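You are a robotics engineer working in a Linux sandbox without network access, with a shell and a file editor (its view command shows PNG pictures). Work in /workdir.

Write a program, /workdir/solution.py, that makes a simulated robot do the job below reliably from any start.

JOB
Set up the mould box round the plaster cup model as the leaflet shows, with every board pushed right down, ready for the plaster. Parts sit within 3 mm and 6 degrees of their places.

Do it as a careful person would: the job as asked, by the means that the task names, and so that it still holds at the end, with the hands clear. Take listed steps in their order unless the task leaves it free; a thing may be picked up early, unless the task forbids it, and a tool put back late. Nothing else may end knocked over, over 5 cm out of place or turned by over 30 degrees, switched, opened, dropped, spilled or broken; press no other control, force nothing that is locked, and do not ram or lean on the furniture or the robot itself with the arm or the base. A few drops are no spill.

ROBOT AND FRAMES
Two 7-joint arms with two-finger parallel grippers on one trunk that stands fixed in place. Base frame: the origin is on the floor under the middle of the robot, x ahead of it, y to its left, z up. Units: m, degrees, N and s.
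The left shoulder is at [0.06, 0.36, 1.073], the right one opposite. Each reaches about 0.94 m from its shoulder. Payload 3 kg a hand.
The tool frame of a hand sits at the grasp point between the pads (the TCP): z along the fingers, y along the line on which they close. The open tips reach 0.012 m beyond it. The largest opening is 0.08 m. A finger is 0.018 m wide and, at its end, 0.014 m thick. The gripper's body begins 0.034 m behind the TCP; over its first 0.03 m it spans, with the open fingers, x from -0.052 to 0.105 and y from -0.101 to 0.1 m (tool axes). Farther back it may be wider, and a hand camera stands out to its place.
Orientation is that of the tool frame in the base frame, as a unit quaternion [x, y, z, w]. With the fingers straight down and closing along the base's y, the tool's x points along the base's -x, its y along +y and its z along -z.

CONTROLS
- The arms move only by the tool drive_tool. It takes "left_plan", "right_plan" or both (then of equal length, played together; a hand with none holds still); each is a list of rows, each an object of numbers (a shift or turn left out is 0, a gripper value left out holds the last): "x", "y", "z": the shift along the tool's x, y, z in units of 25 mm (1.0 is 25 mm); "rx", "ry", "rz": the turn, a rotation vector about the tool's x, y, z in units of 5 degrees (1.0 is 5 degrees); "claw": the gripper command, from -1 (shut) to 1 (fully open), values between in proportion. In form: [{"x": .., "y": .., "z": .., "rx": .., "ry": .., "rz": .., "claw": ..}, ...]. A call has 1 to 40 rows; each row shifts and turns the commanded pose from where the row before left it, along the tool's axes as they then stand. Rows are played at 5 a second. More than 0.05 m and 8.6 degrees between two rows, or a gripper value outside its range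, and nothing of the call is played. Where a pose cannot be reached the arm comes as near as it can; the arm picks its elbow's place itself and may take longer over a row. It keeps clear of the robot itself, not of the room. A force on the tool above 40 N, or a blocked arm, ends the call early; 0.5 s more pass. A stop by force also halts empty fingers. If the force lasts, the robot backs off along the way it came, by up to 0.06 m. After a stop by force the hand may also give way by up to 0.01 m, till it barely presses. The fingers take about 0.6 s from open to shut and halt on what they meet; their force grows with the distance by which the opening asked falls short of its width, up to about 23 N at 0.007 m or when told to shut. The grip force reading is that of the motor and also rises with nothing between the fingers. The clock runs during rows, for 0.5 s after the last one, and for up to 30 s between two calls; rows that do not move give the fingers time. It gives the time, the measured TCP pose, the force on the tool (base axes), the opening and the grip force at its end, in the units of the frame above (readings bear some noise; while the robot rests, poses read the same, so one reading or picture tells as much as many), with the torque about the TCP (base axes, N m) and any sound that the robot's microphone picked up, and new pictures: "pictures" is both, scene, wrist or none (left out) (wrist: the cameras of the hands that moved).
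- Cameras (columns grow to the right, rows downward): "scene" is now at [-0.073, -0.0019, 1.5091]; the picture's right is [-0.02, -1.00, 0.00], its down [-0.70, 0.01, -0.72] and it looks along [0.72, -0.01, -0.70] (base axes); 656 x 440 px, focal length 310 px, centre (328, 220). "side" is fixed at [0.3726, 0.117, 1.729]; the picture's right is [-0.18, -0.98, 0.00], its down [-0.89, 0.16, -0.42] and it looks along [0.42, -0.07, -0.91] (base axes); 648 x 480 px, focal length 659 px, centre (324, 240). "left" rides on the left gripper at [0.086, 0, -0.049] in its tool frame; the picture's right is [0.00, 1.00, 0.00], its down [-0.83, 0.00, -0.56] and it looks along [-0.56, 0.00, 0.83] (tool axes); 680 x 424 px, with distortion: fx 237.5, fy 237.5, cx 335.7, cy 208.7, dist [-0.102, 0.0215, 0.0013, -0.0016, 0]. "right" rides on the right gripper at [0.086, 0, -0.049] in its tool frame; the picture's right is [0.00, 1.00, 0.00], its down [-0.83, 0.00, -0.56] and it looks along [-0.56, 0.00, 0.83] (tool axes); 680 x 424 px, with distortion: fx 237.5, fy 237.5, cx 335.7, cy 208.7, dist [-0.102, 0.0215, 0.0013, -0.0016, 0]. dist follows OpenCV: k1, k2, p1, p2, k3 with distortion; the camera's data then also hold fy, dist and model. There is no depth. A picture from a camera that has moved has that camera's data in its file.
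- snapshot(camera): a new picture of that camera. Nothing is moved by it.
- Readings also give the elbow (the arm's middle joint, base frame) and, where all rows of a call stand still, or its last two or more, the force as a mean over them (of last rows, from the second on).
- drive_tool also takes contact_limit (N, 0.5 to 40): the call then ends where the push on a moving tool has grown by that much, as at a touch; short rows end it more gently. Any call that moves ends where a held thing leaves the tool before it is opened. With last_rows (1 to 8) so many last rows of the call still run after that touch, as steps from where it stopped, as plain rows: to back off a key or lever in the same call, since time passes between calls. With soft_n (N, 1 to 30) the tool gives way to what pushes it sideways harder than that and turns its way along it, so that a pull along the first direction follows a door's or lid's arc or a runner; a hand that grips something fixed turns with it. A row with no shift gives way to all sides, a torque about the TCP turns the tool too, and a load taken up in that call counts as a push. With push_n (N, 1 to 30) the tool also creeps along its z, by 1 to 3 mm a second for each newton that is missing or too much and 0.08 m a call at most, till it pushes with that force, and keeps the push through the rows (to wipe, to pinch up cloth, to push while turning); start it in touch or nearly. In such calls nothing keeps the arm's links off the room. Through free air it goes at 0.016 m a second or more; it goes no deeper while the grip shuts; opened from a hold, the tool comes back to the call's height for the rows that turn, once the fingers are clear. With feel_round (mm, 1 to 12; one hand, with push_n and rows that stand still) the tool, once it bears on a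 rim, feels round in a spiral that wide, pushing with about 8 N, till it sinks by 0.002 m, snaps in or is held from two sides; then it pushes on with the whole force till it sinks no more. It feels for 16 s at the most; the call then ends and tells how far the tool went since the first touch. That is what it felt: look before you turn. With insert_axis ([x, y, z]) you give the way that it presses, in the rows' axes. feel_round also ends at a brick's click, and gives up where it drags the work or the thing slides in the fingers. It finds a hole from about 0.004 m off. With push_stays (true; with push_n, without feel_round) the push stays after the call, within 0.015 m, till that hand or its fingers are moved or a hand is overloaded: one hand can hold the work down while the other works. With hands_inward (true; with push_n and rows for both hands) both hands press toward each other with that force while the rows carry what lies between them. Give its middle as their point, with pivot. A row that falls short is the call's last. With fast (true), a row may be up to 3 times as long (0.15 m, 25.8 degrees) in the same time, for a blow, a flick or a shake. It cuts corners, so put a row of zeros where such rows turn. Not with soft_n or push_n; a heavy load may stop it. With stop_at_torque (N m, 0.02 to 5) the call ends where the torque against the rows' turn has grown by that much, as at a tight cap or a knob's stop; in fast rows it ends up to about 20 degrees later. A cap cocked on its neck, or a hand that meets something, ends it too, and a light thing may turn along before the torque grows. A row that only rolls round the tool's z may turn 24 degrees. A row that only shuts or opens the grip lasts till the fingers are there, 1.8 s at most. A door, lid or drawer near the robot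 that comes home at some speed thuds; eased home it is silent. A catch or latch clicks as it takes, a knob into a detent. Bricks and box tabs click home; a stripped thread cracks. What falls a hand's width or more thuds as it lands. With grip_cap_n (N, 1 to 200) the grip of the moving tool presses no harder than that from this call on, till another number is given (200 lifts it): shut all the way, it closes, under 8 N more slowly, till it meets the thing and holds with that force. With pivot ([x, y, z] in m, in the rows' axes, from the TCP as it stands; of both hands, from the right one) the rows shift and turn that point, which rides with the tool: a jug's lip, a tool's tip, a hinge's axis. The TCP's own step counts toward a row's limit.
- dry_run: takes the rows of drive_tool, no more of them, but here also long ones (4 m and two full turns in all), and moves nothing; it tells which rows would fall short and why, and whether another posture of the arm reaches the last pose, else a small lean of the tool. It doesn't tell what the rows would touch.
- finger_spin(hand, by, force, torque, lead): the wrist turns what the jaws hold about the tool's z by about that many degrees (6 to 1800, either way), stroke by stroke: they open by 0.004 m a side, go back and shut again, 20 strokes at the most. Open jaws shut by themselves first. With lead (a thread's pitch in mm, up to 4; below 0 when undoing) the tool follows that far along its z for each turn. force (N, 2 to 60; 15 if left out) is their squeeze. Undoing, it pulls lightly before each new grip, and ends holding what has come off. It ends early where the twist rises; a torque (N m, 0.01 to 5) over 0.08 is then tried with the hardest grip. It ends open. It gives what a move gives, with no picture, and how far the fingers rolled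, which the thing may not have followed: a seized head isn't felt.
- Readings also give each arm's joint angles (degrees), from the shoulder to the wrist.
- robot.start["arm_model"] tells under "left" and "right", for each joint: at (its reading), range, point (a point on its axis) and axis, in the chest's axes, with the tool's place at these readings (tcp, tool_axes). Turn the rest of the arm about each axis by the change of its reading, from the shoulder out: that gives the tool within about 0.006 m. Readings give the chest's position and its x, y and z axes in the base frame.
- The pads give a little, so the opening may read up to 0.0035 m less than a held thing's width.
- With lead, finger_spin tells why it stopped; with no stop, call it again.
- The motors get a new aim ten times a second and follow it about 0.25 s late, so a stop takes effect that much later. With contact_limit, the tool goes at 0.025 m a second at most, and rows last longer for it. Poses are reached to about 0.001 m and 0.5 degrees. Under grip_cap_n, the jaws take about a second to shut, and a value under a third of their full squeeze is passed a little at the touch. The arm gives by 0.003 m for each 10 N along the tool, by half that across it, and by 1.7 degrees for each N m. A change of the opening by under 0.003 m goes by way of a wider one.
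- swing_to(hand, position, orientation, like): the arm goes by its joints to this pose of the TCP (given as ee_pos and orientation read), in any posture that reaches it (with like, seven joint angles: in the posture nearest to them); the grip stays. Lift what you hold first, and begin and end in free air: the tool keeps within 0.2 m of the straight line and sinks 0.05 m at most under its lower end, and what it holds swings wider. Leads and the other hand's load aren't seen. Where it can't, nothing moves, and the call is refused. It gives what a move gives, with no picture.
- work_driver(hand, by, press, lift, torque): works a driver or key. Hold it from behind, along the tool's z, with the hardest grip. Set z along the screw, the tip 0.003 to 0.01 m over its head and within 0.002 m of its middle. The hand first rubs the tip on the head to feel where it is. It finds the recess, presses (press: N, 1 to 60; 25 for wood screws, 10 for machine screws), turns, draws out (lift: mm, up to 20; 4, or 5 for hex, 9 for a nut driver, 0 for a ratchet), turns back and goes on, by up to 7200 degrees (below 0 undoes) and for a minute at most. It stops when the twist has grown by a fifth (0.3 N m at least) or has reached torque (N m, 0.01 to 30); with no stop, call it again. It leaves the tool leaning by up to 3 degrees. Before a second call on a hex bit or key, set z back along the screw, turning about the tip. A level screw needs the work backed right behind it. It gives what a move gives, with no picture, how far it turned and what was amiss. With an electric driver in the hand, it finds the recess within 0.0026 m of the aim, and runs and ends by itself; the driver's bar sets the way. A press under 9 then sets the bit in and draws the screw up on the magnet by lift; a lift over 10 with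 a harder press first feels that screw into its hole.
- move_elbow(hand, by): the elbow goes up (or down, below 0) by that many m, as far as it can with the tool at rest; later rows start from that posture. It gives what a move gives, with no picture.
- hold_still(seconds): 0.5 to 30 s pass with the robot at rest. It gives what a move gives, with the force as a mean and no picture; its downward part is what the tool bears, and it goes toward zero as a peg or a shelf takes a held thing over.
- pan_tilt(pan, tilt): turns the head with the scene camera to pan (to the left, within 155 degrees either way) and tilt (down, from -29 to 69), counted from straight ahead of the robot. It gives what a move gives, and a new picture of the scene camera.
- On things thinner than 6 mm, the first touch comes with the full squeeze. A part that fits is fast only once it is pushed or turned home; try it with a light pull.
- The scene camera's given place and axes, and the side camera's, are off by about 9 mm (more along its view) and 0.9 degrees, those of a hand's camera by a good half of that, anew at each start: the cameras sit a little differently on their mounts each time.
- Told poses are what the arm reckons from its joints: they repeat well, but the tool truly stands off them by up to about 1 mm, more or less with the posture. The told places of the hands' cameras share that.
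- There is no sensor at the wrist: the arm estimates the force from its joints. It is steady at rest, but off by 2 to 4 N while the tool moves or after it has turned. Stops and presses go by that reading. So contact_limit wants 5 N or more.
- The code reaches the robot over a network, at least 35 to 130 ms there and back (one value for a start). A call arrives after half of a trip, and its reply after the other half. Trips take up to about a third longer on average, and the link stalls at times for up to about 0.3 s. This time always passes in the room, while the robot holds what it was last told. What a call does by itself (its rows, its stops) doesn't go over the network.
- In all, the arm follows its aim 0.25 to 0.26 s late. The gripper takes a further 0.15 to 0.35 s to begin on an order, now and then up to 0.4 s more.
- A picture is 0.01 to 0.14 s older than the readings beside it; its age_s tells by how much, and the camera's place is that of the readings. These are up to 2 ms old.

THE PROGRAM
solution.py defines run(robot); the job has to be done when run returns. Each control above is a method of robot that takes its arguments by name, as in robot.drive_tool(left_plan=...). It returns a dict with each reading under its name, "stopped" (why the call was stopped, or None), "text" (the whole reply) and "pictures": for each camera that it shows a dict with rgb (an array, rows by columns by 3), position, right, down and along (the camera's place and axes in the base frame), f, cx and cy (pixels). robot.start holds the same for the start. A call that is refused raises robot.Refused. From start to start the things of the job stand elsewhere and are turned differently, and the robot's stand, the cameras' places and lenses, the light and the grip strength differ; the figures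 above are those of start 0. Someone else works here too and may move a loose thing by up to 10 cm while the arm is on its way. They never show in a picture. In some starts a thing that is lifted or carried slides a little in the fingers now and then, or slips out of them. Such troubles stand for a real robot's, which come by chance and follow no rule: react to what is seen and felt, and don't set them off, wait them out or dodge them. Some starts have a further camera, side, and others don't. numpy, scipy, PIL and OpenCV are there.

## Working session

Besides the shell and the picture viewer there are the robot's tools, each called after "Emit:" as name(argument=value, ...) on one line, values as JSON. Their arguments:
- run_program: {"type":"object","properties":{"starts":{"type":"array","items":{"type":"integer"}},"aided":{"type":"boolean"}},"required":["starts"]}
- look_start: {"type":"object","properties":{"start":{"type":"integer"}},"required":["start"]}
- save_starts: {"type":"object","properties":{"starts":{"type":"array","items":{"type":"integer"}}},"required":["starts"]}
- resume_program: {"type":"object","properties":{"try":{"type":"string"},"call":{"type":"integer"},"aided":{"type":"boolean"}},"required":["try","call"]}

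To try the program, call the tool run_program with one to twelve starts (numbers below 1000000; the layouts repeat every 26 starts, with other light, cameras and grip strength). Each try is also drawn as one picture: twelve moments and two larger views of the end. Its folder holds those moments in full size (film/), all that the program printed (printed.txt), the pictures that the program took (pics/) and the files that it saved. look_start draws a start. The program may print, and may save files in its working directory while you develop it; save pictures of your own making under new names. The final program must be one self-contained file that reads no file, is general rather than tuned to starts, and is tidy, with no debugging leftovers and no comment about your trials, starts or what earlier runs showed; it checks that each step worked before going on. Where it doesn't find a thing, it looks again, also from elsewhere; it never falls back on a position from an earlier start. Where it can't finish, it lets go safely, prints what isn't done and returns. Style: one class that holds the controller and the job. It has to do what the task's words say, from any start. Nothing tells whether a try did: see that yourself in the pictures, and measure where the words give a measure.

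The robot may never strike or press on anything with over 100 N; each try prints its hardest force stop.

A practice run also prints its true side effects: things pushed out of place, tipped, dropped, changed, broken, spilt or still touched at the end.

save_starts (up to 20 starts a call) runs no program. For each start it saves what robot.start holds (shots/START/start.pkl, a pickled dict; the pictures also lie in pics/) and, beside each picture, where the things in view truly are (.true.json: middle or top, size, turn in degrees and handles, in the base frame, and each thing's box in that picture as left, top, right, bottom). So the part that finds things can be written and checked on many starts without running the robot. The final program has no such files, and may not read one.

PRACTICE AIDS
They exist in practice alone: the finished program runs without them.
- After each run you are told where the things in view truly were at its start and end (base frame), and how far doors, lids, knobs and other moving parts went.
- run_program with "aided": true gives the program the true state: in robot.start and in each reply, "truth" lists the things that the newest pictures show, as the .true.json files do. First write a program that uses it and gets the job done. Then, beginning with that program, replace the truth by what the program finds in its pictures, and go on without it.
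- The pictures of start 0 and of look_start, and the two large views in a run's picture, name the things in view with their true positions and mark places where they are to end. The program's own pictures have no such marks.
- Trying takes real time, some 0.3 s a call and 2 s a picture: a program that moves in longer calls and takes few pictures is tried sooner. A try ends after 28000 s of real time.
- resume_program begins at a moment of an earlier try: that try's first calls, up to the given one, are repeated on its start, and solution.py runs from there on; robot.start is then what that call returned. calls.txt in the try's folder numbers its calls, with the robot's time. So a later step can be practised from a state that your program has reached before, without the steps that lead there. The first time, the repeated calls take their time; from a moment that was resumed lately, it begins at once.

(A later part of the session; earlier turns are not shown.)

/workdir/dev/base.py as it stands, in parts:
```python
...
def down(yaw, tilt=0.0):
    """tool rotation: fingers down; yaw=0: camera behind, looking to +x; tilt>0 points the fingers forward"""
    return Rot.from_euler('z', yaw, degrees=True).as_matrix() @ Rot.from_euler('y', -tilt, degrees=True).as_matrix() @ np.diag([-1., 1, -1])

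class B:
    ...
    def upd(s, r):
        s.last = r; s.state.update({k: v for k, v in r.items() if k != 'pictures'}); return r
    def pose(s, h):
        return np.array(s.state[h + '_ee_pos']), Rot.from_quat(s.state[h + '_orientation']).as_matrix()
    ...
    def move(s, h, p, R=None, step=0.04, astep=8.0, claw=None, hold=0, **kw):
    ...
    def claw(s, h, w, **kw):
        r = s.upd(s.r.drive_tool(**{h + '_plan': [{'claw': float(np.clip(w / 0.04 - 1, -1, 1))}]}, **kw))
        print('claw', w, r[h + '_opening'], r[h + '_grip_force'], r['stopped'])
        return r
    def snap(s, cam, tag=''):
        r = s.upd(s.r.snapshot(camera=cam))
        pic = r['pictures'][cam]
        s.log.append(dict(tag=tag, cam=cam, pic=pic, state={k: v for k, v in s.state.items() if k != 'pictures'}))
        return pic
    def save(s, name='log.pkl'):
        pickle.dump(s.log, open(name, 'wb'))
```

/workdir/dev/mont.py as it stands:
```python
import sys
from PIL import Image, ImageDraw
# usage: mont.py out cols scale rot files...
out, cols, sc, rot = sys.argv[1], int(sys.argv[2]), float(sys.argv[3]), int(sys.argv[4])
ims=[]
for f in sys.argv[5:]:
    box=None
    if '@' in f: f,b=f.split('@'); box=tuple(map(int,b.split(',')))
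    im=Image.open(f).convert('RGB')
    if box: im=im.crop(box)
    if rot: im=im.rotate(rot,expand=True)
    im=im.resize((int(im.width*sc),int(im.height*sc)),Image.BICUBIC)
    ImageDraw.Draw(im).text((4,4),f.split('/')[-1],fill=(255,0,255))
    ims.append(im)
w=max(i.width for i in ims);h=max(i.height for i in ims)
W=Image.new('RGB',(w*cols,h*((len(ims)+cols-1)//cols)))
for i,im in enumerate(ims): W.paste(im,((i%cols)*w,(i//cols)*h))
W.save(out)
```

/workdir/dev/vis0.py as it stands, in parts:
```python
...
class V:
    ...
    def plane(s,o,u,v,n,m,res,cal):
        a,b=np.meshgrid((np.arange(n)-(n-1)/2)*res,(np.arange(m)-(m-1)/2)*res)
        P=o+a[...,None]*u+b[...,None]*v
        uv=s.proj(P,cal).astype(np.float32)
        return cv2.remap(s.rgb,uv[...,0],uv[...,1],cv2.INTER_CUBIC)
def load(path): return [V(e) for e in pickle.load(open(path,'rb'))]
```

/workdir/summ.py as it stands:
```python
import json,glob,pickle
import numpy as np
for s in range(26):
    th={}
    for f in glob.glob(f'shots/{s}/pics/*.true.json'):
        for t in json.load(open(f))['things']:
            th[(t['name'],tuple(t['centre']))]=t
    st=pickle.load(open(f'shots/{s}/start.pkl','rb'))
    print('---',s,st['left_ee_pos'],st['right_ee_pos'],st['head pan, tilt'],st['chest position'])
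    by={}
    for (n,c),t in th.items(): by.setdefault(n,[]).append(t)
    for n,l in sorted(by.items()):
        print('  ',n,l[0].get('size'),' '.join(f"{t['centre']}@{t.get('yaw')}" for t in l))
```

View /tmp/a.png

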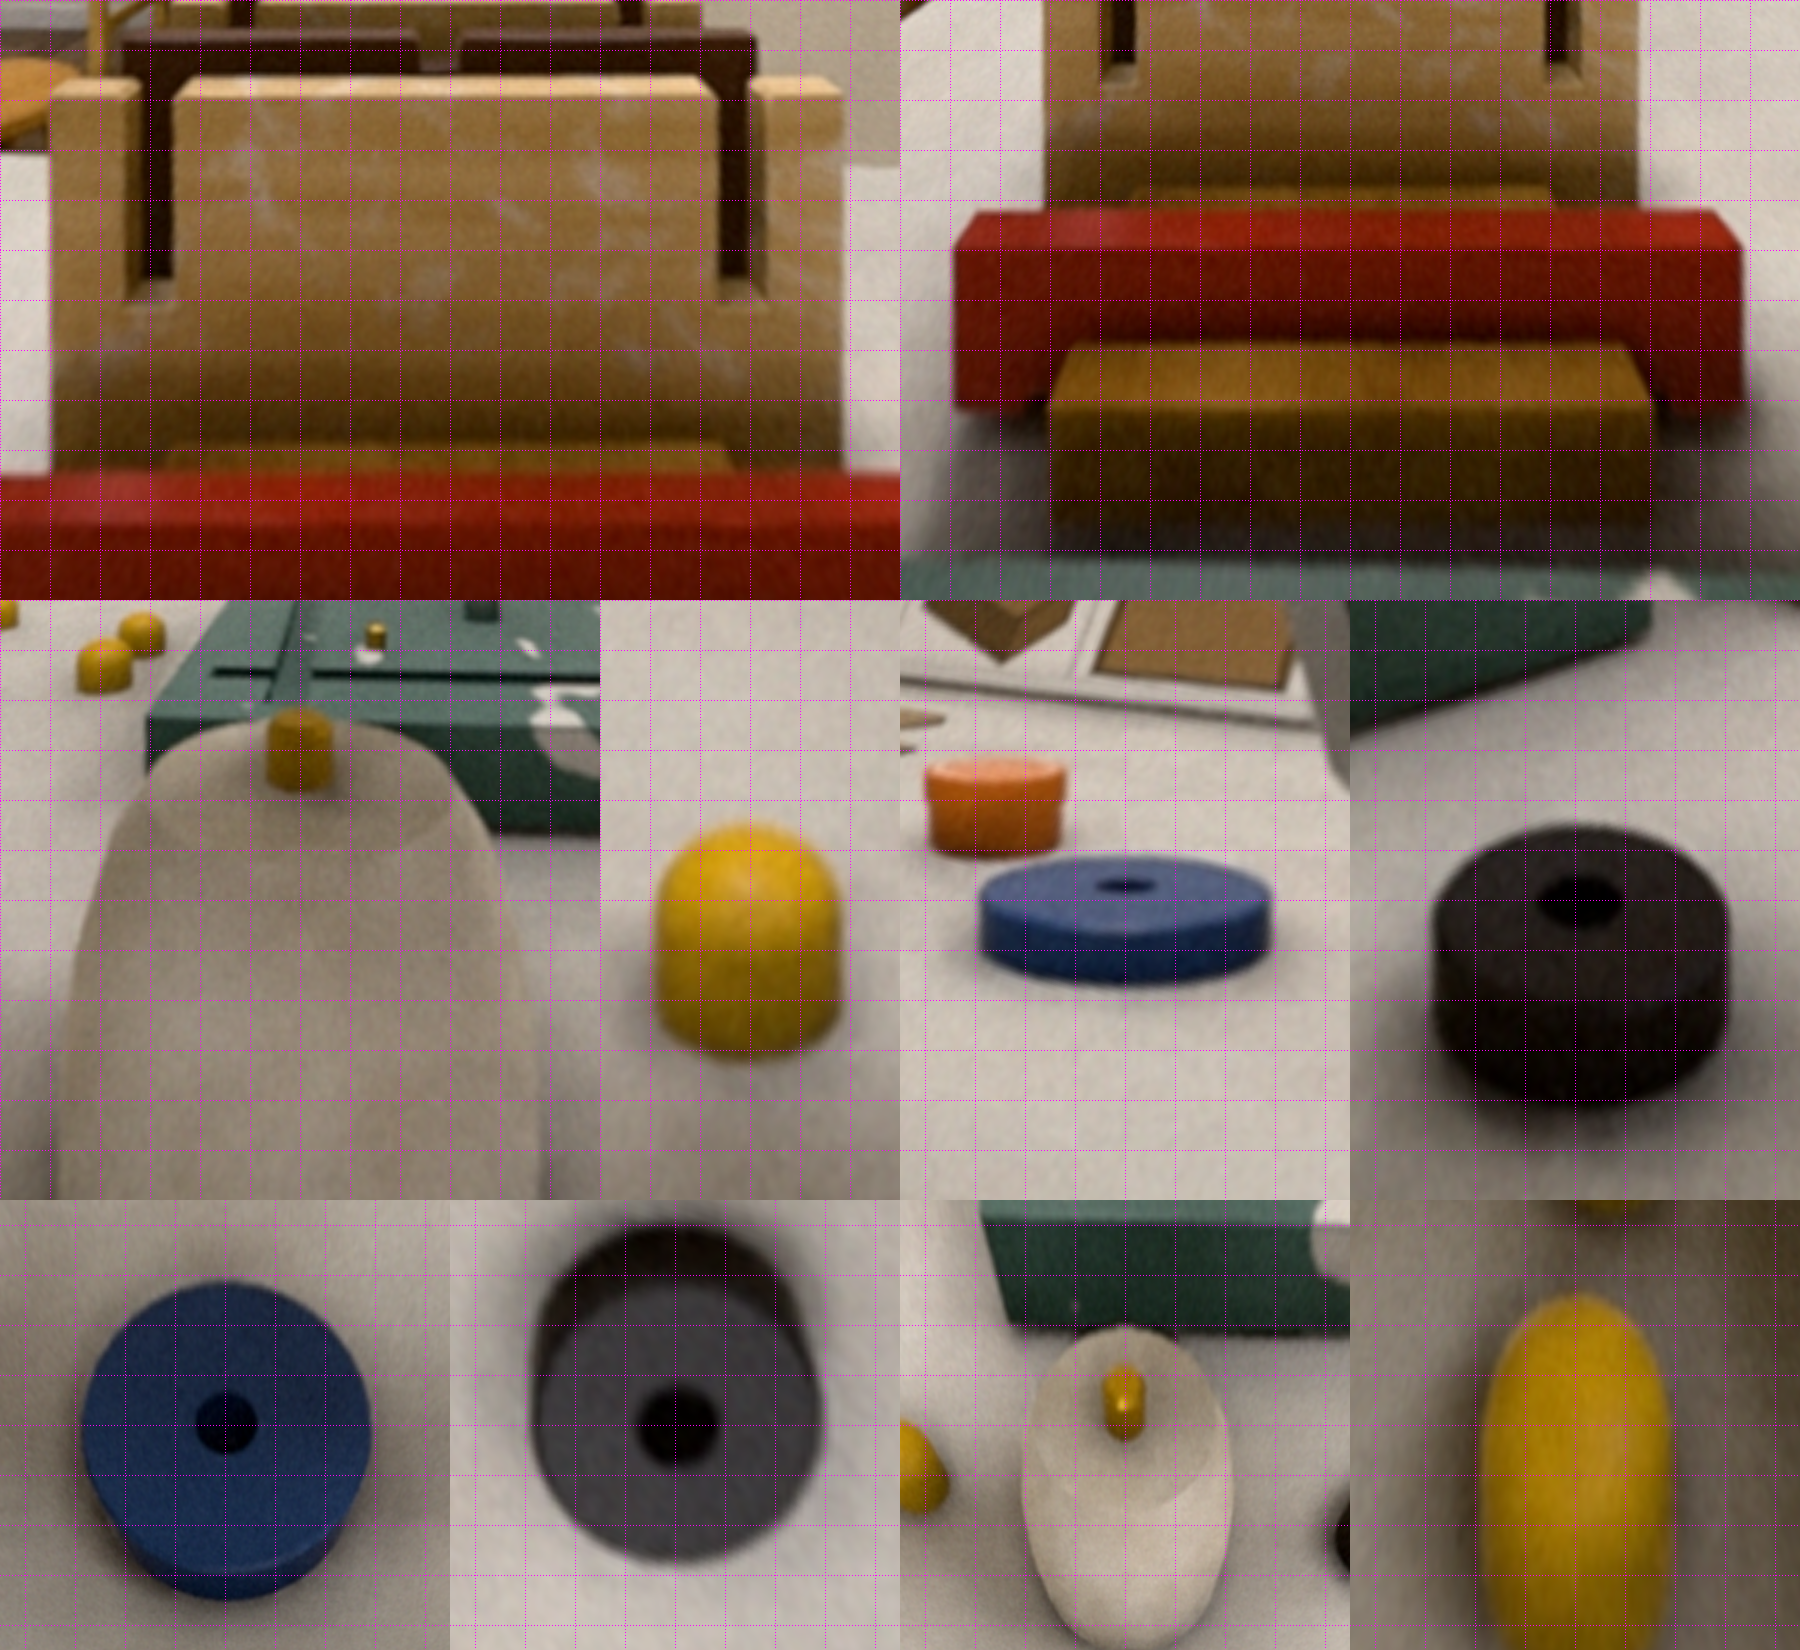

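```bash
cd /workdir
cat > dev/ex3.py <<'E'
def run(robot):
    b = B(robot)
    h = 'right'
    def show(tag):
        p, R = b.pose(h); print(tag, np.round((p - P0) * 1000, 2), np.round(np.degrees(Rot.from_matrix(R @ down(0).T).as_rotvec()), 2), b.state[h + '_ft_force'], b.state['time'])
    P0 = np.array([0.758, -0.115, 0.87])
    b.move('left', [0.45, 0.35, 1.05], down(0))
    b.move(h, P0, down(0)); show('arrived')
    for i in range(3):
        b.upd(robot.drive_tool(right_plan=[{'x': 0.0}])); show('zero row')
    b.upd(robot.hold_still(seconds=2)); show('hold')
    for d in (0.2, 0.2, 0.2, 0.2, 0.2, -0.2, -0.2, -0.2, -0.2, -0.2, 1, -1):
        b.upd(robot.drive_tool(right_plan=[{'y': d / 25}])); show(f'y {d}')
    for d in (0.2, 0.2, 0.2, 0.2, 0.2, -0.2, -0.2, -0.2, -0.2, -0.2, 1, -1):
        b.upd(robot.drive_tool(right_plan=[{'x': -d / 25}])); show(f'x {d}')
    for d in (0.2, 0.2, 0.2, -0.2, -0.2, -0.2):
        b.upd(robot.drive_tool(right_plan=[{'rz': -d / 5}])); show(f'rz {d}')
    for i in range(4):
        b.move(h, P0, down(0)); show('servo')
    b.move(h, P0, down(-2), claw=-0.45)
    b.snap(h, 'pre')
    b.move(h, [0.758, -0.115, 0.824], down(-2), step=.01, contact_limit=8); b.snap(h, 'open')
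    b.claw(h, 0); b.snap(h, 'grip')
    b.move(h, [0.758, -0.115, 0.95], down(-2), step=.01); b.snap(h, 'lifted')
    b.move(h, [0.62, -0.06, 0.97], down(0), step=.02); b.snap(h, 'lifted')
    b.move('left', [0.62, 0.16, 0.95], down(-90, 56)); b.snap('left', 'side')
    b.move('left', [0.62, 0.10, 0.86], down(-90, 75)); b.snap('left', 'side')
    b.move('left', [0.62, 0.2, 0.95], down(-90, 56))
    b.move(h, [0.62, -0.06, 0.97], down(90), step=.02); b.snap(h, 'lifted'); b.snap('left', 'side')
    b.move('left', [0.62, 0.14, 0.95], down(-90, 56)); b.snap('left', 'side')
    b.move('left', [0.62, 0.14, 0.86], down(-90, 70)); b.snap('left', 'side')
    b.snap('scene')
    b.save()
E
cat dev/base.py dev/ex3.py > solution.py
```

```text
(no output)
```

Emit:
run_program(starts=[0])

```text
start 0: the program ran to its end; ended at 56 s after 63 calls; force stops 0; side effects: mb pale0 is still touched; picture: runs/005_start0/film.png
truly, at the start (base frame, m): casting plate middle [0.782, 0.047, 0.769], turned -91.0 degrees; mould key middle [0.647, 0.167, 0.748], turned -118.0 degrees; mould key middle [0.78, 0.175, 0.748], turned -90.0 degrees; mould key middle [0.853, 0.247, 0.748], turned -115.0 degrees; mould key middle [0.818, 0.172, 0.748], turned -67.0 degrees; pouring collar middle [0.761, 0.305, 0.746], turned -82.0 degrees; plaster cup model middle [0.622, 0.101, 0.766], turned -95.0 degrees; foot ring middle [0.63, 0.023, 0.745], turned -92.0 degrees; pale cottle board middle [0.758, -0.115, 0.788], turned -2.0 degrees; dark cottle board middle [0.757, -0.152, 0.788], turned -2.0 degrees; pale cottle board middle [0.755, -0.189, 0.788], turned -2.0 degrees; dark cottle board middle [0.754, -0.226, 0.788], turned -2.0 degrees; bridge bar middle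 [0.759, -0.078, 0.763], turned -2.0 degrees; board rack middle [0.757, -0.152, 0.751], turned -92.0 degrees; colour pot middle [0.715, 0.392, 0.75], turned -84.0 degrees; colour pot middle [0.805, 0.39, 0.75], turned -84.0 degrees
truly, at the end (base frame, m): casting plate middle [0.782, 0.047, 0.769], turned -91.0 degrees; mould key middle [0.647, 0.167, 0.748], turned -118.0 degrees; mould key middle [0.78, 0.175, 0.748], turned -90.0 degrees; mould key middle [0.853, 0.247, 0.748], turned -115.0 degrees; mould key middle [0.818, 0.172, 0.748], turned -67.0 degrees; pouring collar middle [0.761, 0.305, 0.746], turned -82.0 degrees; plaster cup model middle [0.622, 0.101, 0.766], turned -95.0 degrees; foot ring middle [0.63, 0.023, 0.745], turned -92.0 degrees; pale cottle board middle [0.62, -0.06, 0.934], turned 90.0 degrees; dark cottle board middle [0.757, -0.152, 0.788], turned -2.0 degrees; pale cottle board middle [0.755, -0.189, 0.788], turned -2.0 degrees; dark cottle board middle [0.754, -0.226, 0.788], turned -2.0 degrees; bridge bar middle [0.759, -0.078, 0.763], turned -2.0 degrees; board rack middle [0.757, -0.152, 0.751], turned -92.0 degrees; colour pot middle [0.715, 0.392, 0.75], turned -84.0 degrees; colour pot middle [0.805, 0.39, 0.75], turned -84.0 degrees
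truly, parts that move: brown mailer right front ear turns from 90 (shut) to 0 (open) degrees: -0 at the start, -0 to -0 on the way, -0 at the end
 0.3  0.2] [0. 0. 0.] [-0.2, 0.3, 1.3] 19.9
x 0.2 [-0.4  0.3  0.2] [0. 0. 0.] [0.0, 0.4, 1.2] 20.6
x 0.2 [0.8 0.5 0.6] [0. 0. 0.] [-0.4, 0.3, 1.6] 21.4
x -0.2 [0.8 0.5 0.6] [0. 0. 0.] [-0.6, 0.4, 1.8] 22.1
x -0.2 [-0.2  0.3  0.3] [0. 0. 0.] [0.0, 0.4, 1.9] 22.9
x -0.2 [-0.2  0.2  0.2] [0. 0. 0.] [-0.1, 0.1, 2.2] 23.6
x -0.2 [-0.2  0.2  0.1] [0. 0. 0.] [0.2, 0.3, 1.7] 24.4
x -0.2 [-0.2  0.2  0.2] [0. 0. 0.] [0.2, 0.2, 1.7] 25.1
x 1 [0.7 0.2 0.5] [0. 0. 0.] [0.5, 0.0, 1.6] 25.9
x -1 [-0.4  0.3  0.4] [0. 0. 0.] [0.3, 0.1, 1.9] 26.6
rz 0.2 [-0.4  0.3  0.4] [0. 0. 0.] [0.0, 0.1, 1.9] 27.4
rz 0.2 [-0.4  0.3  0.4] [0.   0.   0.46] [0.2, 0.5, 1.7] 28.1
rz 0.2 [-0.4  0.3  0.3] [0.   0.   0.46] [0.0, 0.4, 1.5] 28.9
rz -0.2 [-0.4  0.3  0.4] [0.   0.   0.46] [0.3, 0.2, 2.0] 29.6
rz -0.2 [-0.4  0.3  0.3] [0. 0. 0.] [-0.3, 0.1, 2.2] 30.4
rz -0.2 [-0.4  0.3  0.4] [0. 0. 0.] [-0.2, 0.3, 1.8] 31.1
right t=31.9 to [ 0.758 -0.115  0.87 ] err [-0.2  0.4 -0.7] ang 0.00 F [-0.4, -0.4, 1.9] open 0.0801 
servo [-0.2  0.4 -0.7] [0. 0. 0.] [-0.4, -0.4, 1.9] 31.9
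right t=32.6 to [ 0.758 -0.115  0.87 ] err [-0.4 -0.7  0.6] ang 0.00 F [-0.5, 0.4, 1.9] open 0.0801 
servo [-0.4 -0.7  0.6] [0. 0. 0.] [-0.5, 0.4, 1.9] 32.6
right t=33.4 to [ 0.758 -0.115  0.87 ] err [-0.3  0.3 -0.7] ang 0.00 F [0.2, 0.1, 1.8] open 0.0801 
servo [-0.3  0.3 -0.7] [0. 0. 0.] [0.2, 0.1, 1.8] 33.4
right t=34.1 to [ 0.758 -0.115  0.87 ] err [0.7 0.2 0.5] ang 0.00 F [0.1, 0.2, 2.0] open 0.0801 
servo [0.7 0.2 0.5] [0. 0. 0.] [0.1, 0.2, 2.0] 34.1
right t=35.4 to [ 0.758 -0.115  0.87 ] err [0.1 0.1 0. ] ang 0.18 F [-0.2, 1.6, 0.4] open 0.0221 
right t=37.9 to [ 0.758 -0.115  0.824] err [0.  0.1 0.1] ang 0.30 F [-0.1, -1.3, 1.0] open 0.0221 
claw 0 0.0087 23.0 None
right t=42.3 to [ 0.758 -0.115  0.95 ] err [-0.4 -0.4 -0.3] ang 0.13 F [1.2, -0.4, -1.2] open 0.0087 
right t=44.5 to [ 0.62 -0.06  0.97] err [-0.3  0.5 -0.7] ang 0.28 F [1.7, -0.5, 0.2] open 0.0087 
left t=47.8 to [0.62 0.16 0.95] err [-0.2 -0.7  0.7] ang 0.46 F [2.2, 2.7, 0.3] open 0.0801 
left t=49.1 to [0.62 0.1  0.86] err [-0.4  0.6 -0.9] ang 0.45 F [3.0, 3.2, 0.6] open 0.0801 
left t=50.6 to [0.62 0.2  0.95] err [ 0.  -0.1  0.5] ang 0.37 F [5.0, 1.5, -0.1] open 0.0801 
right t=53.6 to [ 0.62 -0.06  0.97] err [-0.1  0.  -0.4] ang 0.16 F [1.3, -3.1, -0.3] open 0.0087 
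left t=54.7 to [0.62 0.14 0.95] err [-0.3  0.6 -0.6] ang 0.30 F [3.2, 3.3, 0.2] open 0.0801 
left t=55.9 to [0.62 0.14 0.86] err [ 0.5 -1.   1.3] ang 0.33 F [4.4, 4.2, 1.3] open 0.0801
```

```bash
cd /workdir; head -32 runs/005_start0/printed.txt; ls runs/005_start0/pics/*.png | tail -12; P=runs/005_start0/pics; F=($(ls $P/*.png | grep -v 000_ | grep -v scene)); python dev/mont.py /tmp/b.png 2 1.3 180 ${F[1]} ${F[3]} ${F[5]} ${F[8]} ${F[9]} ${F[10]}
```

```text
left t=1.6 to [0.45 0.35 1.05] err [ 0.1 -0.1  0.2] ang 0.26 F [1.2, -0.4, 0.5] open 0.0801 
right t=3.5 to [ 0.758 -0.115  0.87 ] err [-0.9  0.9  0.9] ang 0.16 F [-0.1, 0.0, 1.0] open 0.0801 
arrived [-0.9  0.9  0.9] [-0.11  0.11  0.  ] [-0.1, 0.0, 1.0] 3.5
zero row [-1.3  0.1  0.2] [0. 0. 0.] [-0.1, 0.6, 0.2] 4.3
zero row [-1.3  0.1  0.3] [0. 0. 0.] [-0.2, 0.7, 0.4] 5.0
zero row [-1.3  0.1  0.2] [0. 0. 0.] [-0.2, 0.7, 0.1] 5.8
hold [-1.3  0.1  0.2] [0. 0. 0.] [0.1, 0.3, 0.3] 8.3
y 0.2 [-0.3  0.4  0.5] [0. 0. 0.] [0.0, 0.5, 0.2] 9.3
y 0.2 [-0.3  0.3  0.3] [0. 0. 0.] [-0.1, 0.2, 0.4] 10.1
y 0.2 [-0.3  0.3  0.3] [0. 0. 0.] [-0.5, 0.2, 0.4] 10.8
y 0.2 [-0.4  1.4  0.2] [0. 0. 0.] [-0.6, 0.6, 0.4] 11.6
y 0.2 [-0.4  1.3  0.2] [0. 0. 0.] [-0.6, 0.7, 0.5] 12.3
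y -0.2 [-0.4  1.3  0.3] [0. 0. 0.] [-0.4, 0.6, 0.7] 13.1
y -0.2 [-0.4  1.3  0.2] [0. 0. 0.] [-0.5, 0.7, 0.7] 13.8
y -0.2 [-0.4  1.3  0.2] [0. 0. 0.] [-0.2, 0.5, 0.5] 14.6
y -0.2 [-0.1  0.1  0.6] [0. 0. 0.] [-0.4, 0.8, 0.4] 15.4
y -0.2 [-0.1  0.2  0.6] [0. 0. 0.] [-0.4, 0.5, 0.5] 16.1
y 1 [-0.2  1.4  0.5] [0. 0. 0.] [0.1, -0.1, 0.7] 16.9
y -1 [-0.4  0.2  0.1] [0. 0. 0.] [-0.2, 0.6, 1.4] 17.6
x 0.2 [-0.4  0.3  0.2] [0. 0. 0.] [-0.2, 0.6, 1.1] 18.4
x 0.2 [-0.4  0.3  0.1] [0. 0. 0.] [-0.1, 0.4, 1.2] 19.1
x 0.2 [-0.4  0.3  0.2] [0. 0. 0.] [-0.2, 0.3, 1.3] 19.9
x 0.2 [-0.4  0.3  0.2] [0. 0. 0.] [0.0, 0.4, 1.2] 20.6
x 0.2 [0.8 0.5 0.6] [0. 0. 0.] [-0.4, 0.3, 1.6] 21.4
x -0.2 [0.8 0.5 0.6] [0. 0. 0.] [-0.6, 0.4, 1.8] 22.1
x -0.2 [-0.2  0.3  0.3] [0. 0. 0.] [0.0, 0.4, 1.9] 22.9
x -0.2 [-0.2  0.2  0.2] [0. 0. 0.] [-0.1, 0.1, 2.2] 23.6
x -0.2 [-0.2  0.2  0.1] [0. 0. 0.] [0.2, 0.3, 1.7] 24.4
x -0.2 [-0.2  0.2  0.2] [0. 0. 0.] [0.2, 0.2, 1.7] 25.1
x 1 [0.7 0.2 0.5] [0. 0. 0.] [0.5, 0.0, 1.6] 25.9
x -1 [-0.4  0.3  0.4] [0. 0. 0.] [0.3, 0.1, 1.9] 26.6
rz 0.2 [-0.4  0.3  0.4] [0. 0. 0.] [0.0, 0.1, 1.9] 27.4
runs/005_start0/pics/048_right.png
runs/005_start0/pics/051_right.png
runs/005_start0/pics/053_right.png
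runs/005_start0/pics/055_right.png
runs/005_start0/pics/058_right.png
runs/005_start0/pics/060_left.png
runs/005_start0/pics/062_left.png
runs/005_start0/pics/066_right.png
runs/005_start0/pics/067_left.png
runs/005_start0/pics/069_left.png
runs/005_start0/pics/072_left.png
runs/005_start0/pics/073_scene.png
```

View /tmp/b.png

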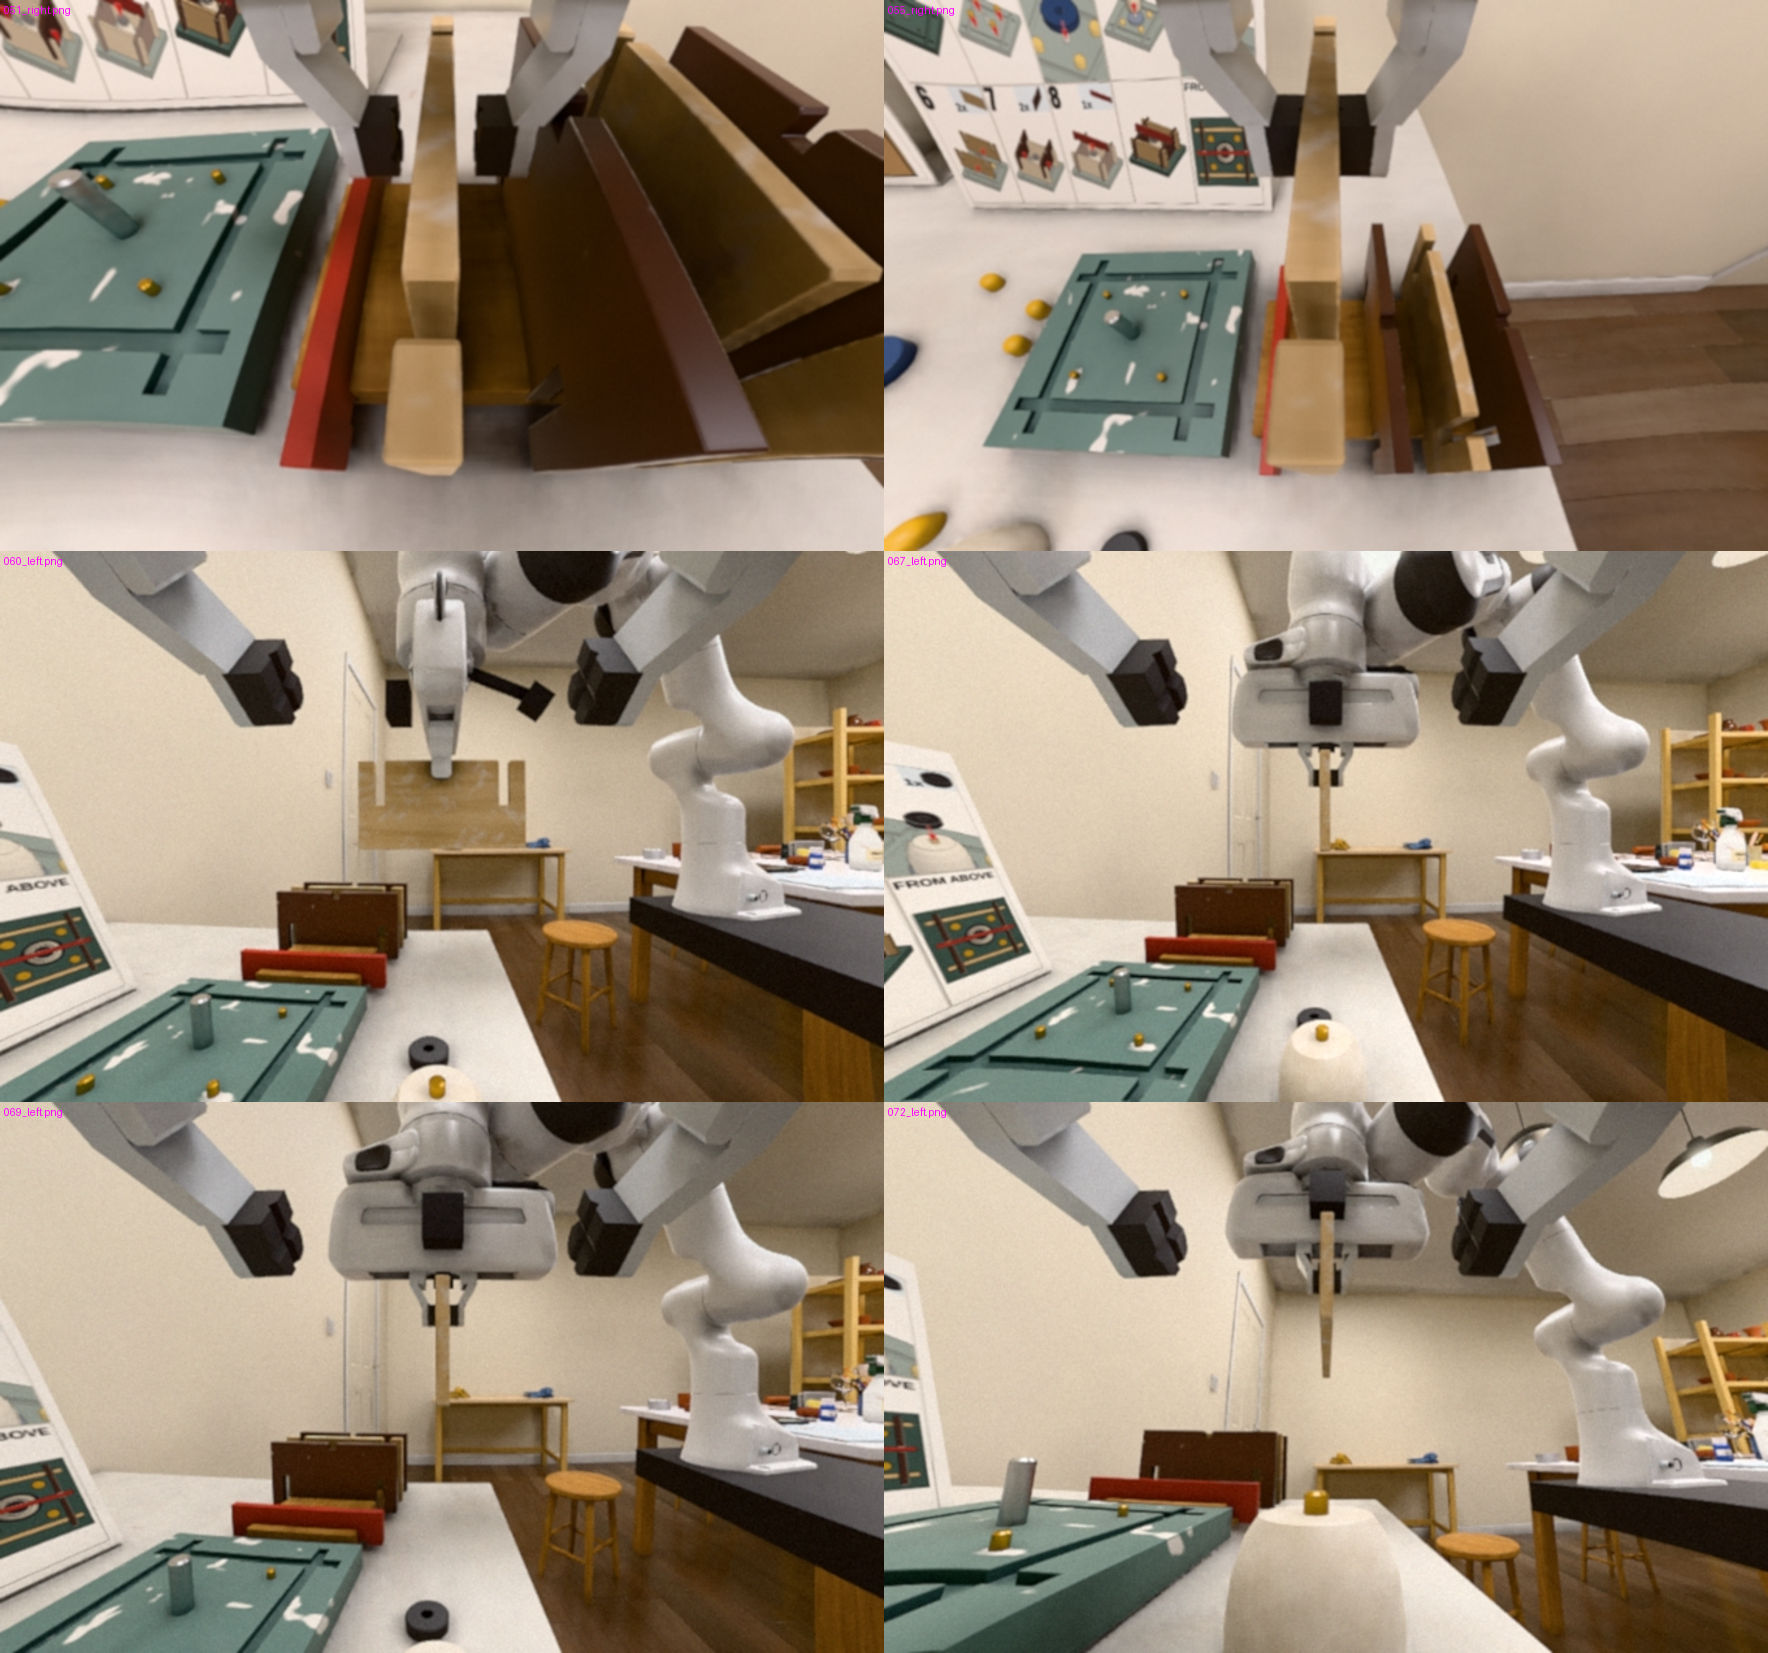

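```bash
cd /workdir; cat > dev/ex4.py <<'E'
def run(robot):
    b = B(robot)
    h = 'right'
    out = []
    def show(tag):
        p, R = b.pose(h); print(tag, np.round((p - P0) * 1000, 2), np.round(np.degrees(Rot.from_matrix(R @ R0.T).as_rotvec()), 2))
    P0 = np.array([0.70, -0.10, 0.90]); R0 = down(30, 10)
    b.move(h, P0, R0, hold=3); show('arrived')
    def step(d, a=(0, 0, 0), hold=2, **kw):
        t = R0.T @ np.array(d) / 25; r = R0.T @ np.array(a) / 5
        b.upd(robot.drive_tool(right_plan=[dict(x=t[0], y=t[1], z=t[2], rx=r[0], ry=r[1], rz=r[2])] + [{'x': 0.0}] * hold, **kw))
    c = np.zeros(3)
    for i in range(20):
        d = np.array([0.15, 0.1, -0.07]) * (1 if i < 13 else -1); c += d
        step(d); show(f'cmd {np.round(c, 2)}')
    for i in range(6):
        d = np.array([0.3, 0.3, 0]); c += d
        step(d + [0, 0, 8], hold=0); step([0, 0, -8]); show(f'via up {np.round(c, 2)}')
    for i in range(6):
        d = np.array([-0.3, -0.3, 0]); c += d
        step(d, contact_limit=10); show(f'limit {np.round(c, 2)}')
    a = np.zeros(3)
    for i in range(12):
        d = np.array([0.07, 0.1, 0.13]); a += d
        step([0, 0, 0], d); show(f'turn {np.round(a, 2)}')
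E
cat dev/base.py dev/ex4.py > solution.py
```

```text
(no output)
```

Emit:
run_program(starts=[0], aided=true)

```text
start 0: the program ran to its end; ended at 58 s after 51 calls; force stops 0; side effects: none; picture: runs/006_start0/film.png
truly, at the start (base frame, m): casting plate middle [0.782, 0.047, 0.769], turned -91.0 degrees; mould key middle [0.647, 0.167, 0.748], turned -118.0 degrees; mould key middle [0.78, 0.175, 0.748], turned -90.0 degrees; mould key middle [0.853, 0.247, 0.748], turned -115.0 degrees; mould key middle [0.818, 0.172, 0.748], turned -67.0 degrees; pouring collar middle [0.761, 0.305, 0.746], turned -82.0 degrees; plaster cup model middle [0.622, 0.101, 0.766], turned -95.0 degrees; foot ring middle [0.63, 0.023, 0.745], turned -92.0 degrees; pale cottle board middle [0.758, -0.115, 0.788], turned -2.0 degrees; dark cottle board middle [0.757, -0.152, 0.788], turned -2.0 degrees; pale cottle board middle [0.755, -0.189, 0.788], turned -2.0 degrees; dark cottle board middle [0.754, -0.226, 0.788], turned -2.0 degrees; bridge bar middle [0.759, -0.078, 0.763], turned -2.0 degrees; board rack middle [0.757, -0.152, 0.751], turned -92.0 degrees; colour pot middle [0.715, 0.392, 0.75], turned -84.0 degrees; colour pot middle [0.805, 0.39, 0.75], turned -84.0 degrees
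truly, at the end (base frame, m): casting plate middle [0.782, 0.047, 0.769], turned -91.0 degrees; mould key middle [0.647, 0.167, 0.748], turned -118.0 degrees; mould key middle [0.78, 0.175, 0.748], turned -90.0 degrees; mould key middle [0.853, 0.247, 0.748], turned -115.0 degrees; mould key middle [0.818, 0.172, 0.748], turned -67.0 degrees; pouring collar middle [0.761, 0.305, 0.746], turned -82.0 degrees; plaster cup model middle [0.622, 0.101, 0.766], turned -95.0 degrees; foot ring middle [0.63, 0.023, 0.745], turned -92.0 degrees; pale cottle board middle [0.758, -0.115, 0.788], turned -2.0 degrees; dark cottle board middle [0.757, -0.152, 0.788], turned -2.0 degrees; pale cottle board middle [0.755, -0.189, 0.788], turned -2.0 degrees; dark cottle board middle [0.754, -0.226, 0.788], turned -2.0 degrees; bridge bar middle [0.759, -0.078, 0.763], turned -2.0 degrees; board rack middle [0.757, -0.152, 0.751], turned -92.0 degrees; colour pot middle [0.715, 0.392, 0.75], turned -84.0 degrees; colour pot middle [0.805, 0.39, 0.75], turned -84.0 degrees
-0.21] [ 0.6  0.  -0.2] [ 0.33 -0.13 -0.07]
cmd [ 0.6   0.4  -0.28] [ 0.6  0.  -0.2] [ 0.33 -0.13 -0.07]
cmd [ 0.75  0.5  -0.35] [ 0.6  0.  -0.2] [ 0.33 -0.13 -0.07]
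cmd [ 0.9   0.6  -0.42] [ 0.6  0.  -0.2] [ 0.33 -0.13 -0.07]
cmd [ 1.05  0.7  -0.49] [ 0.6  0.  -0.2] [ 0.33 -0.13 -0.07]
cmd [ 1.2   0.8  -0.56] [1.7 0.2 0. ] [ 0.33 -0.13 -0.07]
cmd [ 1.35  0.9  -0.63] [1.7 0.2 0. ] [ 0.33 -0.13 -0.07]
cmd [ 1.5  1.  -0.7] [ 1.5  1.2 -0.3] [ 0.33 -0.13 -0.07]
cmd [ 1.65  1.1  -0.77] [ 1.5  1.2 -0.2] [ 0.33 -0.13 -0.07]
cmd [ 1.8   1.2  -0.84] [ 1.5  1.2 -0.2] [ 0.33 -0.13 -0.07]
cmd [ 1.95  1.3  -0.91] [ 2.8  1.1 -1.3] [ 0.33 -0.13 -0.07]
cmd [ 1.8   1.2  -0.84] [ 2.8  1.1 -1.3] [ 0.33 -0.13 -0.07]
cmd [ 1.65  1.1  -0.77] [ 1.9  1.1 -0.2] [ 0.33 -0.13 -0.07]
cmd [ 1.5  1.  -0.7] [ 1.8  1.1 -0.3] [ 0.33 -0.13 -0.07]
cmd [ 1.35  0.9  -0.63] [ 1.9  1.  -0.3] [ 0.33 -0.13 -0.07]
cmd [ 1.2   0.8  -0.56] [ 1.9  1.  -0.3] [ 0.33 -0.13 -0.07]
cmd [ 1.05  0.7  -0.49] [ 1.1  1.3 -0.2] [ 0.33 -0.13 -0.07]
cmd [ 0.9   0.6  -0.42] [ 1.1  1.3 -0.3] [ 0.33 -0.13 -0.07]
via up [ 1.2   0.9  -0.42] [ 0.9  0.9 -0.4] [ 0.33 -0.13 -0.07]
via up [ 1.5   1.2  -0.42] [ 1.4  1.  -0.3] [ 0.33 -0.13 -0.07]
via up [ 1.8   1.5  -0.42] [ 2.   1.  -0.5] [ 0.33 -0.13 -0.07]
via up [ 2.1   1.8  -0.42] [ 2.1  1.9 -0.7] [ 0.33 -0.13 -0.07]
via up [ 2.4   2.1  -0.42] [ 2.3  2.  -0.5] [ 0.33 -0.13 -0.07]
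via up [ 2.7   2.4  -0.42] [ 2.9  1.9 -0.1] [ 0.33 -0.13 -0.07]
limit [ 2.4   2.1  -0.42] [2.9 1.9 0. ] [ 0.33 -0.13 -0.07]
limit [ 2.1   1.8  -0.42] [ 2.4  1.8 -0.4] [ 0.33 -0.13 -0.07]
limit [ 1.8   1.5  -0.42] [ 2.4  1.9 -0.4] [ 0.33 -0.13 -0.07]
limit [ 1.5   1.2  -0.42] [ 1.2  0.9 -0.3] [ 0.33 -0.13 -0.07]
limit [ 1.2   0.9  -0.42] [ 1.2  0.9 -0.4] [ 0.33 -0.13 -0.07]
limit [ 0.9   0.6  -0.42] [ 1.2  0.9 -0.4] [ 0.33 -0.13 -0.07]
turn [0.07 0.1  0.13] [ 1.2  0.9 -0.4] [ 0.33 -0.13 -0.07]
turn [0.14 0.2  0.26] [ 1.2  0.9 -0.4] [ 0.33 -0.13 -0.07]
turn [0.21 0.3  0.39] [ 1.3  0.9 -0.4] [0.37 0.46 0.44]
turn [0.28 0.4  0.52] [ 1.3  0.9 -0.4] [0.37 0.46 0.44]
turn [0.35 0.5  0.65] [ 1.3  0.9 -0.4] [0.37 0.46 0.44]
turn [0.42 0.6  0.78] [ 1.3  0.9 -0.4] [0.29 0.55 1.02]
turn [0.49 0.7  0.91] [ 1.3  0.9 -0.4] [0.32 0.44 1.02]
turn [0.56 0.8  1.04] [ 0.9  0.4 -0.4] [0.6  0.75 0.94]
turn [0.63 0.9  1.17] [ 0.9  0.4 -0.3] [0.6  0.75 0.94]
turn [0.7 1.  1.3] [ 1.1  0.3 -0.1] [0.57 0.73 1.41]
turn [0.77 1.1  1.43] [1.  0.3 0. ] [0.57 0.73 1.41]
turn [0.84 1.2  1.56] [ 1.1  0.3 -0.1] [0.63 1.35 1.52]
```

```bash
cd /workdir; head -16 $(ls -d runs/* | tail -1)/printed.txt
```

```text
right t=2.4 to [ 0.7 -0.1  0.9] err [-0.6  0.3 -0.2] ang 0.36 F [0.7, 0.3, 1.2] open 0.0801 
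arrived [-0.6  0.3 -0.2] [ 0.33 -0.13 -0.07]
cmd [ 0.15  0.1  -0.07] [-0.6  0.2 -0.1] [ 0.33 -0.13 -0.07]
cmd [ 0.3   0.2  -0.14] [ 0.6  0.  -0.3] [ 0.33 -0.13 -0.07]
cmd [ 0.45  0.3  -0.21] [ 0.6  0.  -0.2] [ 0.33 -0.13 -0.07]
cmd [ 0.6   0.4  -0.28] [ 0.6  0.  -0.2] [ 0.33 -0.13 -0.07]
cmd [ 0.75  0.5  -0.35] [ 0.6  0.  -0.2] [ 0.33 -0.13 -0.07]
cmd [ 0.9   0.6  -0.42] [ 0.6  0.  -0.2] [ 0.33 -0.13 -0.07]
cmd [ 1.05  0.7  -0.49] [ 0.6  0.  -0.2] [ 0.33 -0.13 -0.07]
cmd [ 1.2   0.8  -0.56] [1.7 0.2 0. ] [ 0.33 -0.13 -0.07]
cmd [ 1.35  0.9  -0.63] [1.7 0.2 0. ] [ 0.33 -0.13 -0.07]
cmd [ 1.5  1.  -0.7] [ 1.5  1.2 -0.3] [ 0.33 -0.13 -0.07]
cmd [ 1.65  1.1  -0.77] [ 1.5  1.2 -0.2] [ 0.33 -0.13 -0.07]
cmd [ 1.8   1.2  -0.84] [ 1.5  1.2 -0.2] [ 0.33 -0.13 -0.07]
cmd [ 1.95  1.3  -0.91] [ 2.8  1.1 -1.3] [ 0.33 -0.13 -0.07]
cmd [ 1.8   1.2  -0.84] [ 2.8  1.1 -1.3] [ 0.33 -0.13 -0.07]
```

```bash
cd /workdir
cat > /tmp/c.py <<'E'
import sys; sys.path.insert(0,'dev')
from vis0 import *
from PIL import Image
vs=load('runs/005_start0/log.pkl'); v0=load('runs/003_start0/log.pkl')[3]
M=(Rot.from_quat(v0.st['left_orientation']).as_matrix().T@v0.R).T
x=np.load('/tmp/x0.npy'); cal=x[4:10]
def grid(im,step):
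    h,w=im.shape[:2]; im[(h//2)%step::step,::4]=(255,0,255); im[::4,(w//2)%step::step]=(255,0,255); im[h//2,::2]=(0,255,0); im[::2,w//2]=(0,255,0); return im
ims=[]
for i,ax in ((5,0),(9,1)):
    v=vs[i]; v.c=np.array(v.st['left_ee_pos'])+v.R@M@np.array([.0863,0,-.048])
    p=np.array(v.st['right_ee_pos']); R=Rot.from_quat(v.st['right_orientation']).as_matrix()
    ims.append(grid(v.plane(p-R[:,2]*.04,R[:,ax],R[:,2],720,720,.0004,cal),50))
Image.fromarray(np.hstack(ims)).save('/tmp/a.png')
E
python /tmp/c.py
cat > /tmp/col.py <<'E'
import sys,json,glob; sys.path.insert(0,'dev')
from vis0 import *
from collections import defaultdict
S=defaultdict(list)
for s in range(26):
    st=pickle.load(open(f'shots/{s}/start.pkl','rb'))
    v=V(dict(pic=st['pictures']['side'],cam='side',state=st,tag=''))
    for t in json.load(open(f'shots/{s}/pics/000_side.true.json'))['things']:
        if t['name']=='mould box leaflet': print(s,t['centre'],t['yaw'],t['size'])
    for c in ('scene','left','right'):
      for t in json.load(open(f'shots/{s}/pics/000_{c}.true.json'))['things']:
        if t['name']=='mould box leaflet': print(s,c,t['centre'],t['yaw'],t['size'])
E
python /tmp/col.py
```

```text
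18 [0.65, -0.413, 0.873] 180.0 [0.42, 0.193, 0.265]
18 scene [0.65, -0.413, 0.873] 180.0 [0.42, 0.193, 0.265]
18 left [0.65, -0.413, 0.873] 180.0 [0.42, 0.193, 0.265]
18 right [0.65, -0.413, 0.873] 180.0 [0.42, 0.193, 0.265]
```

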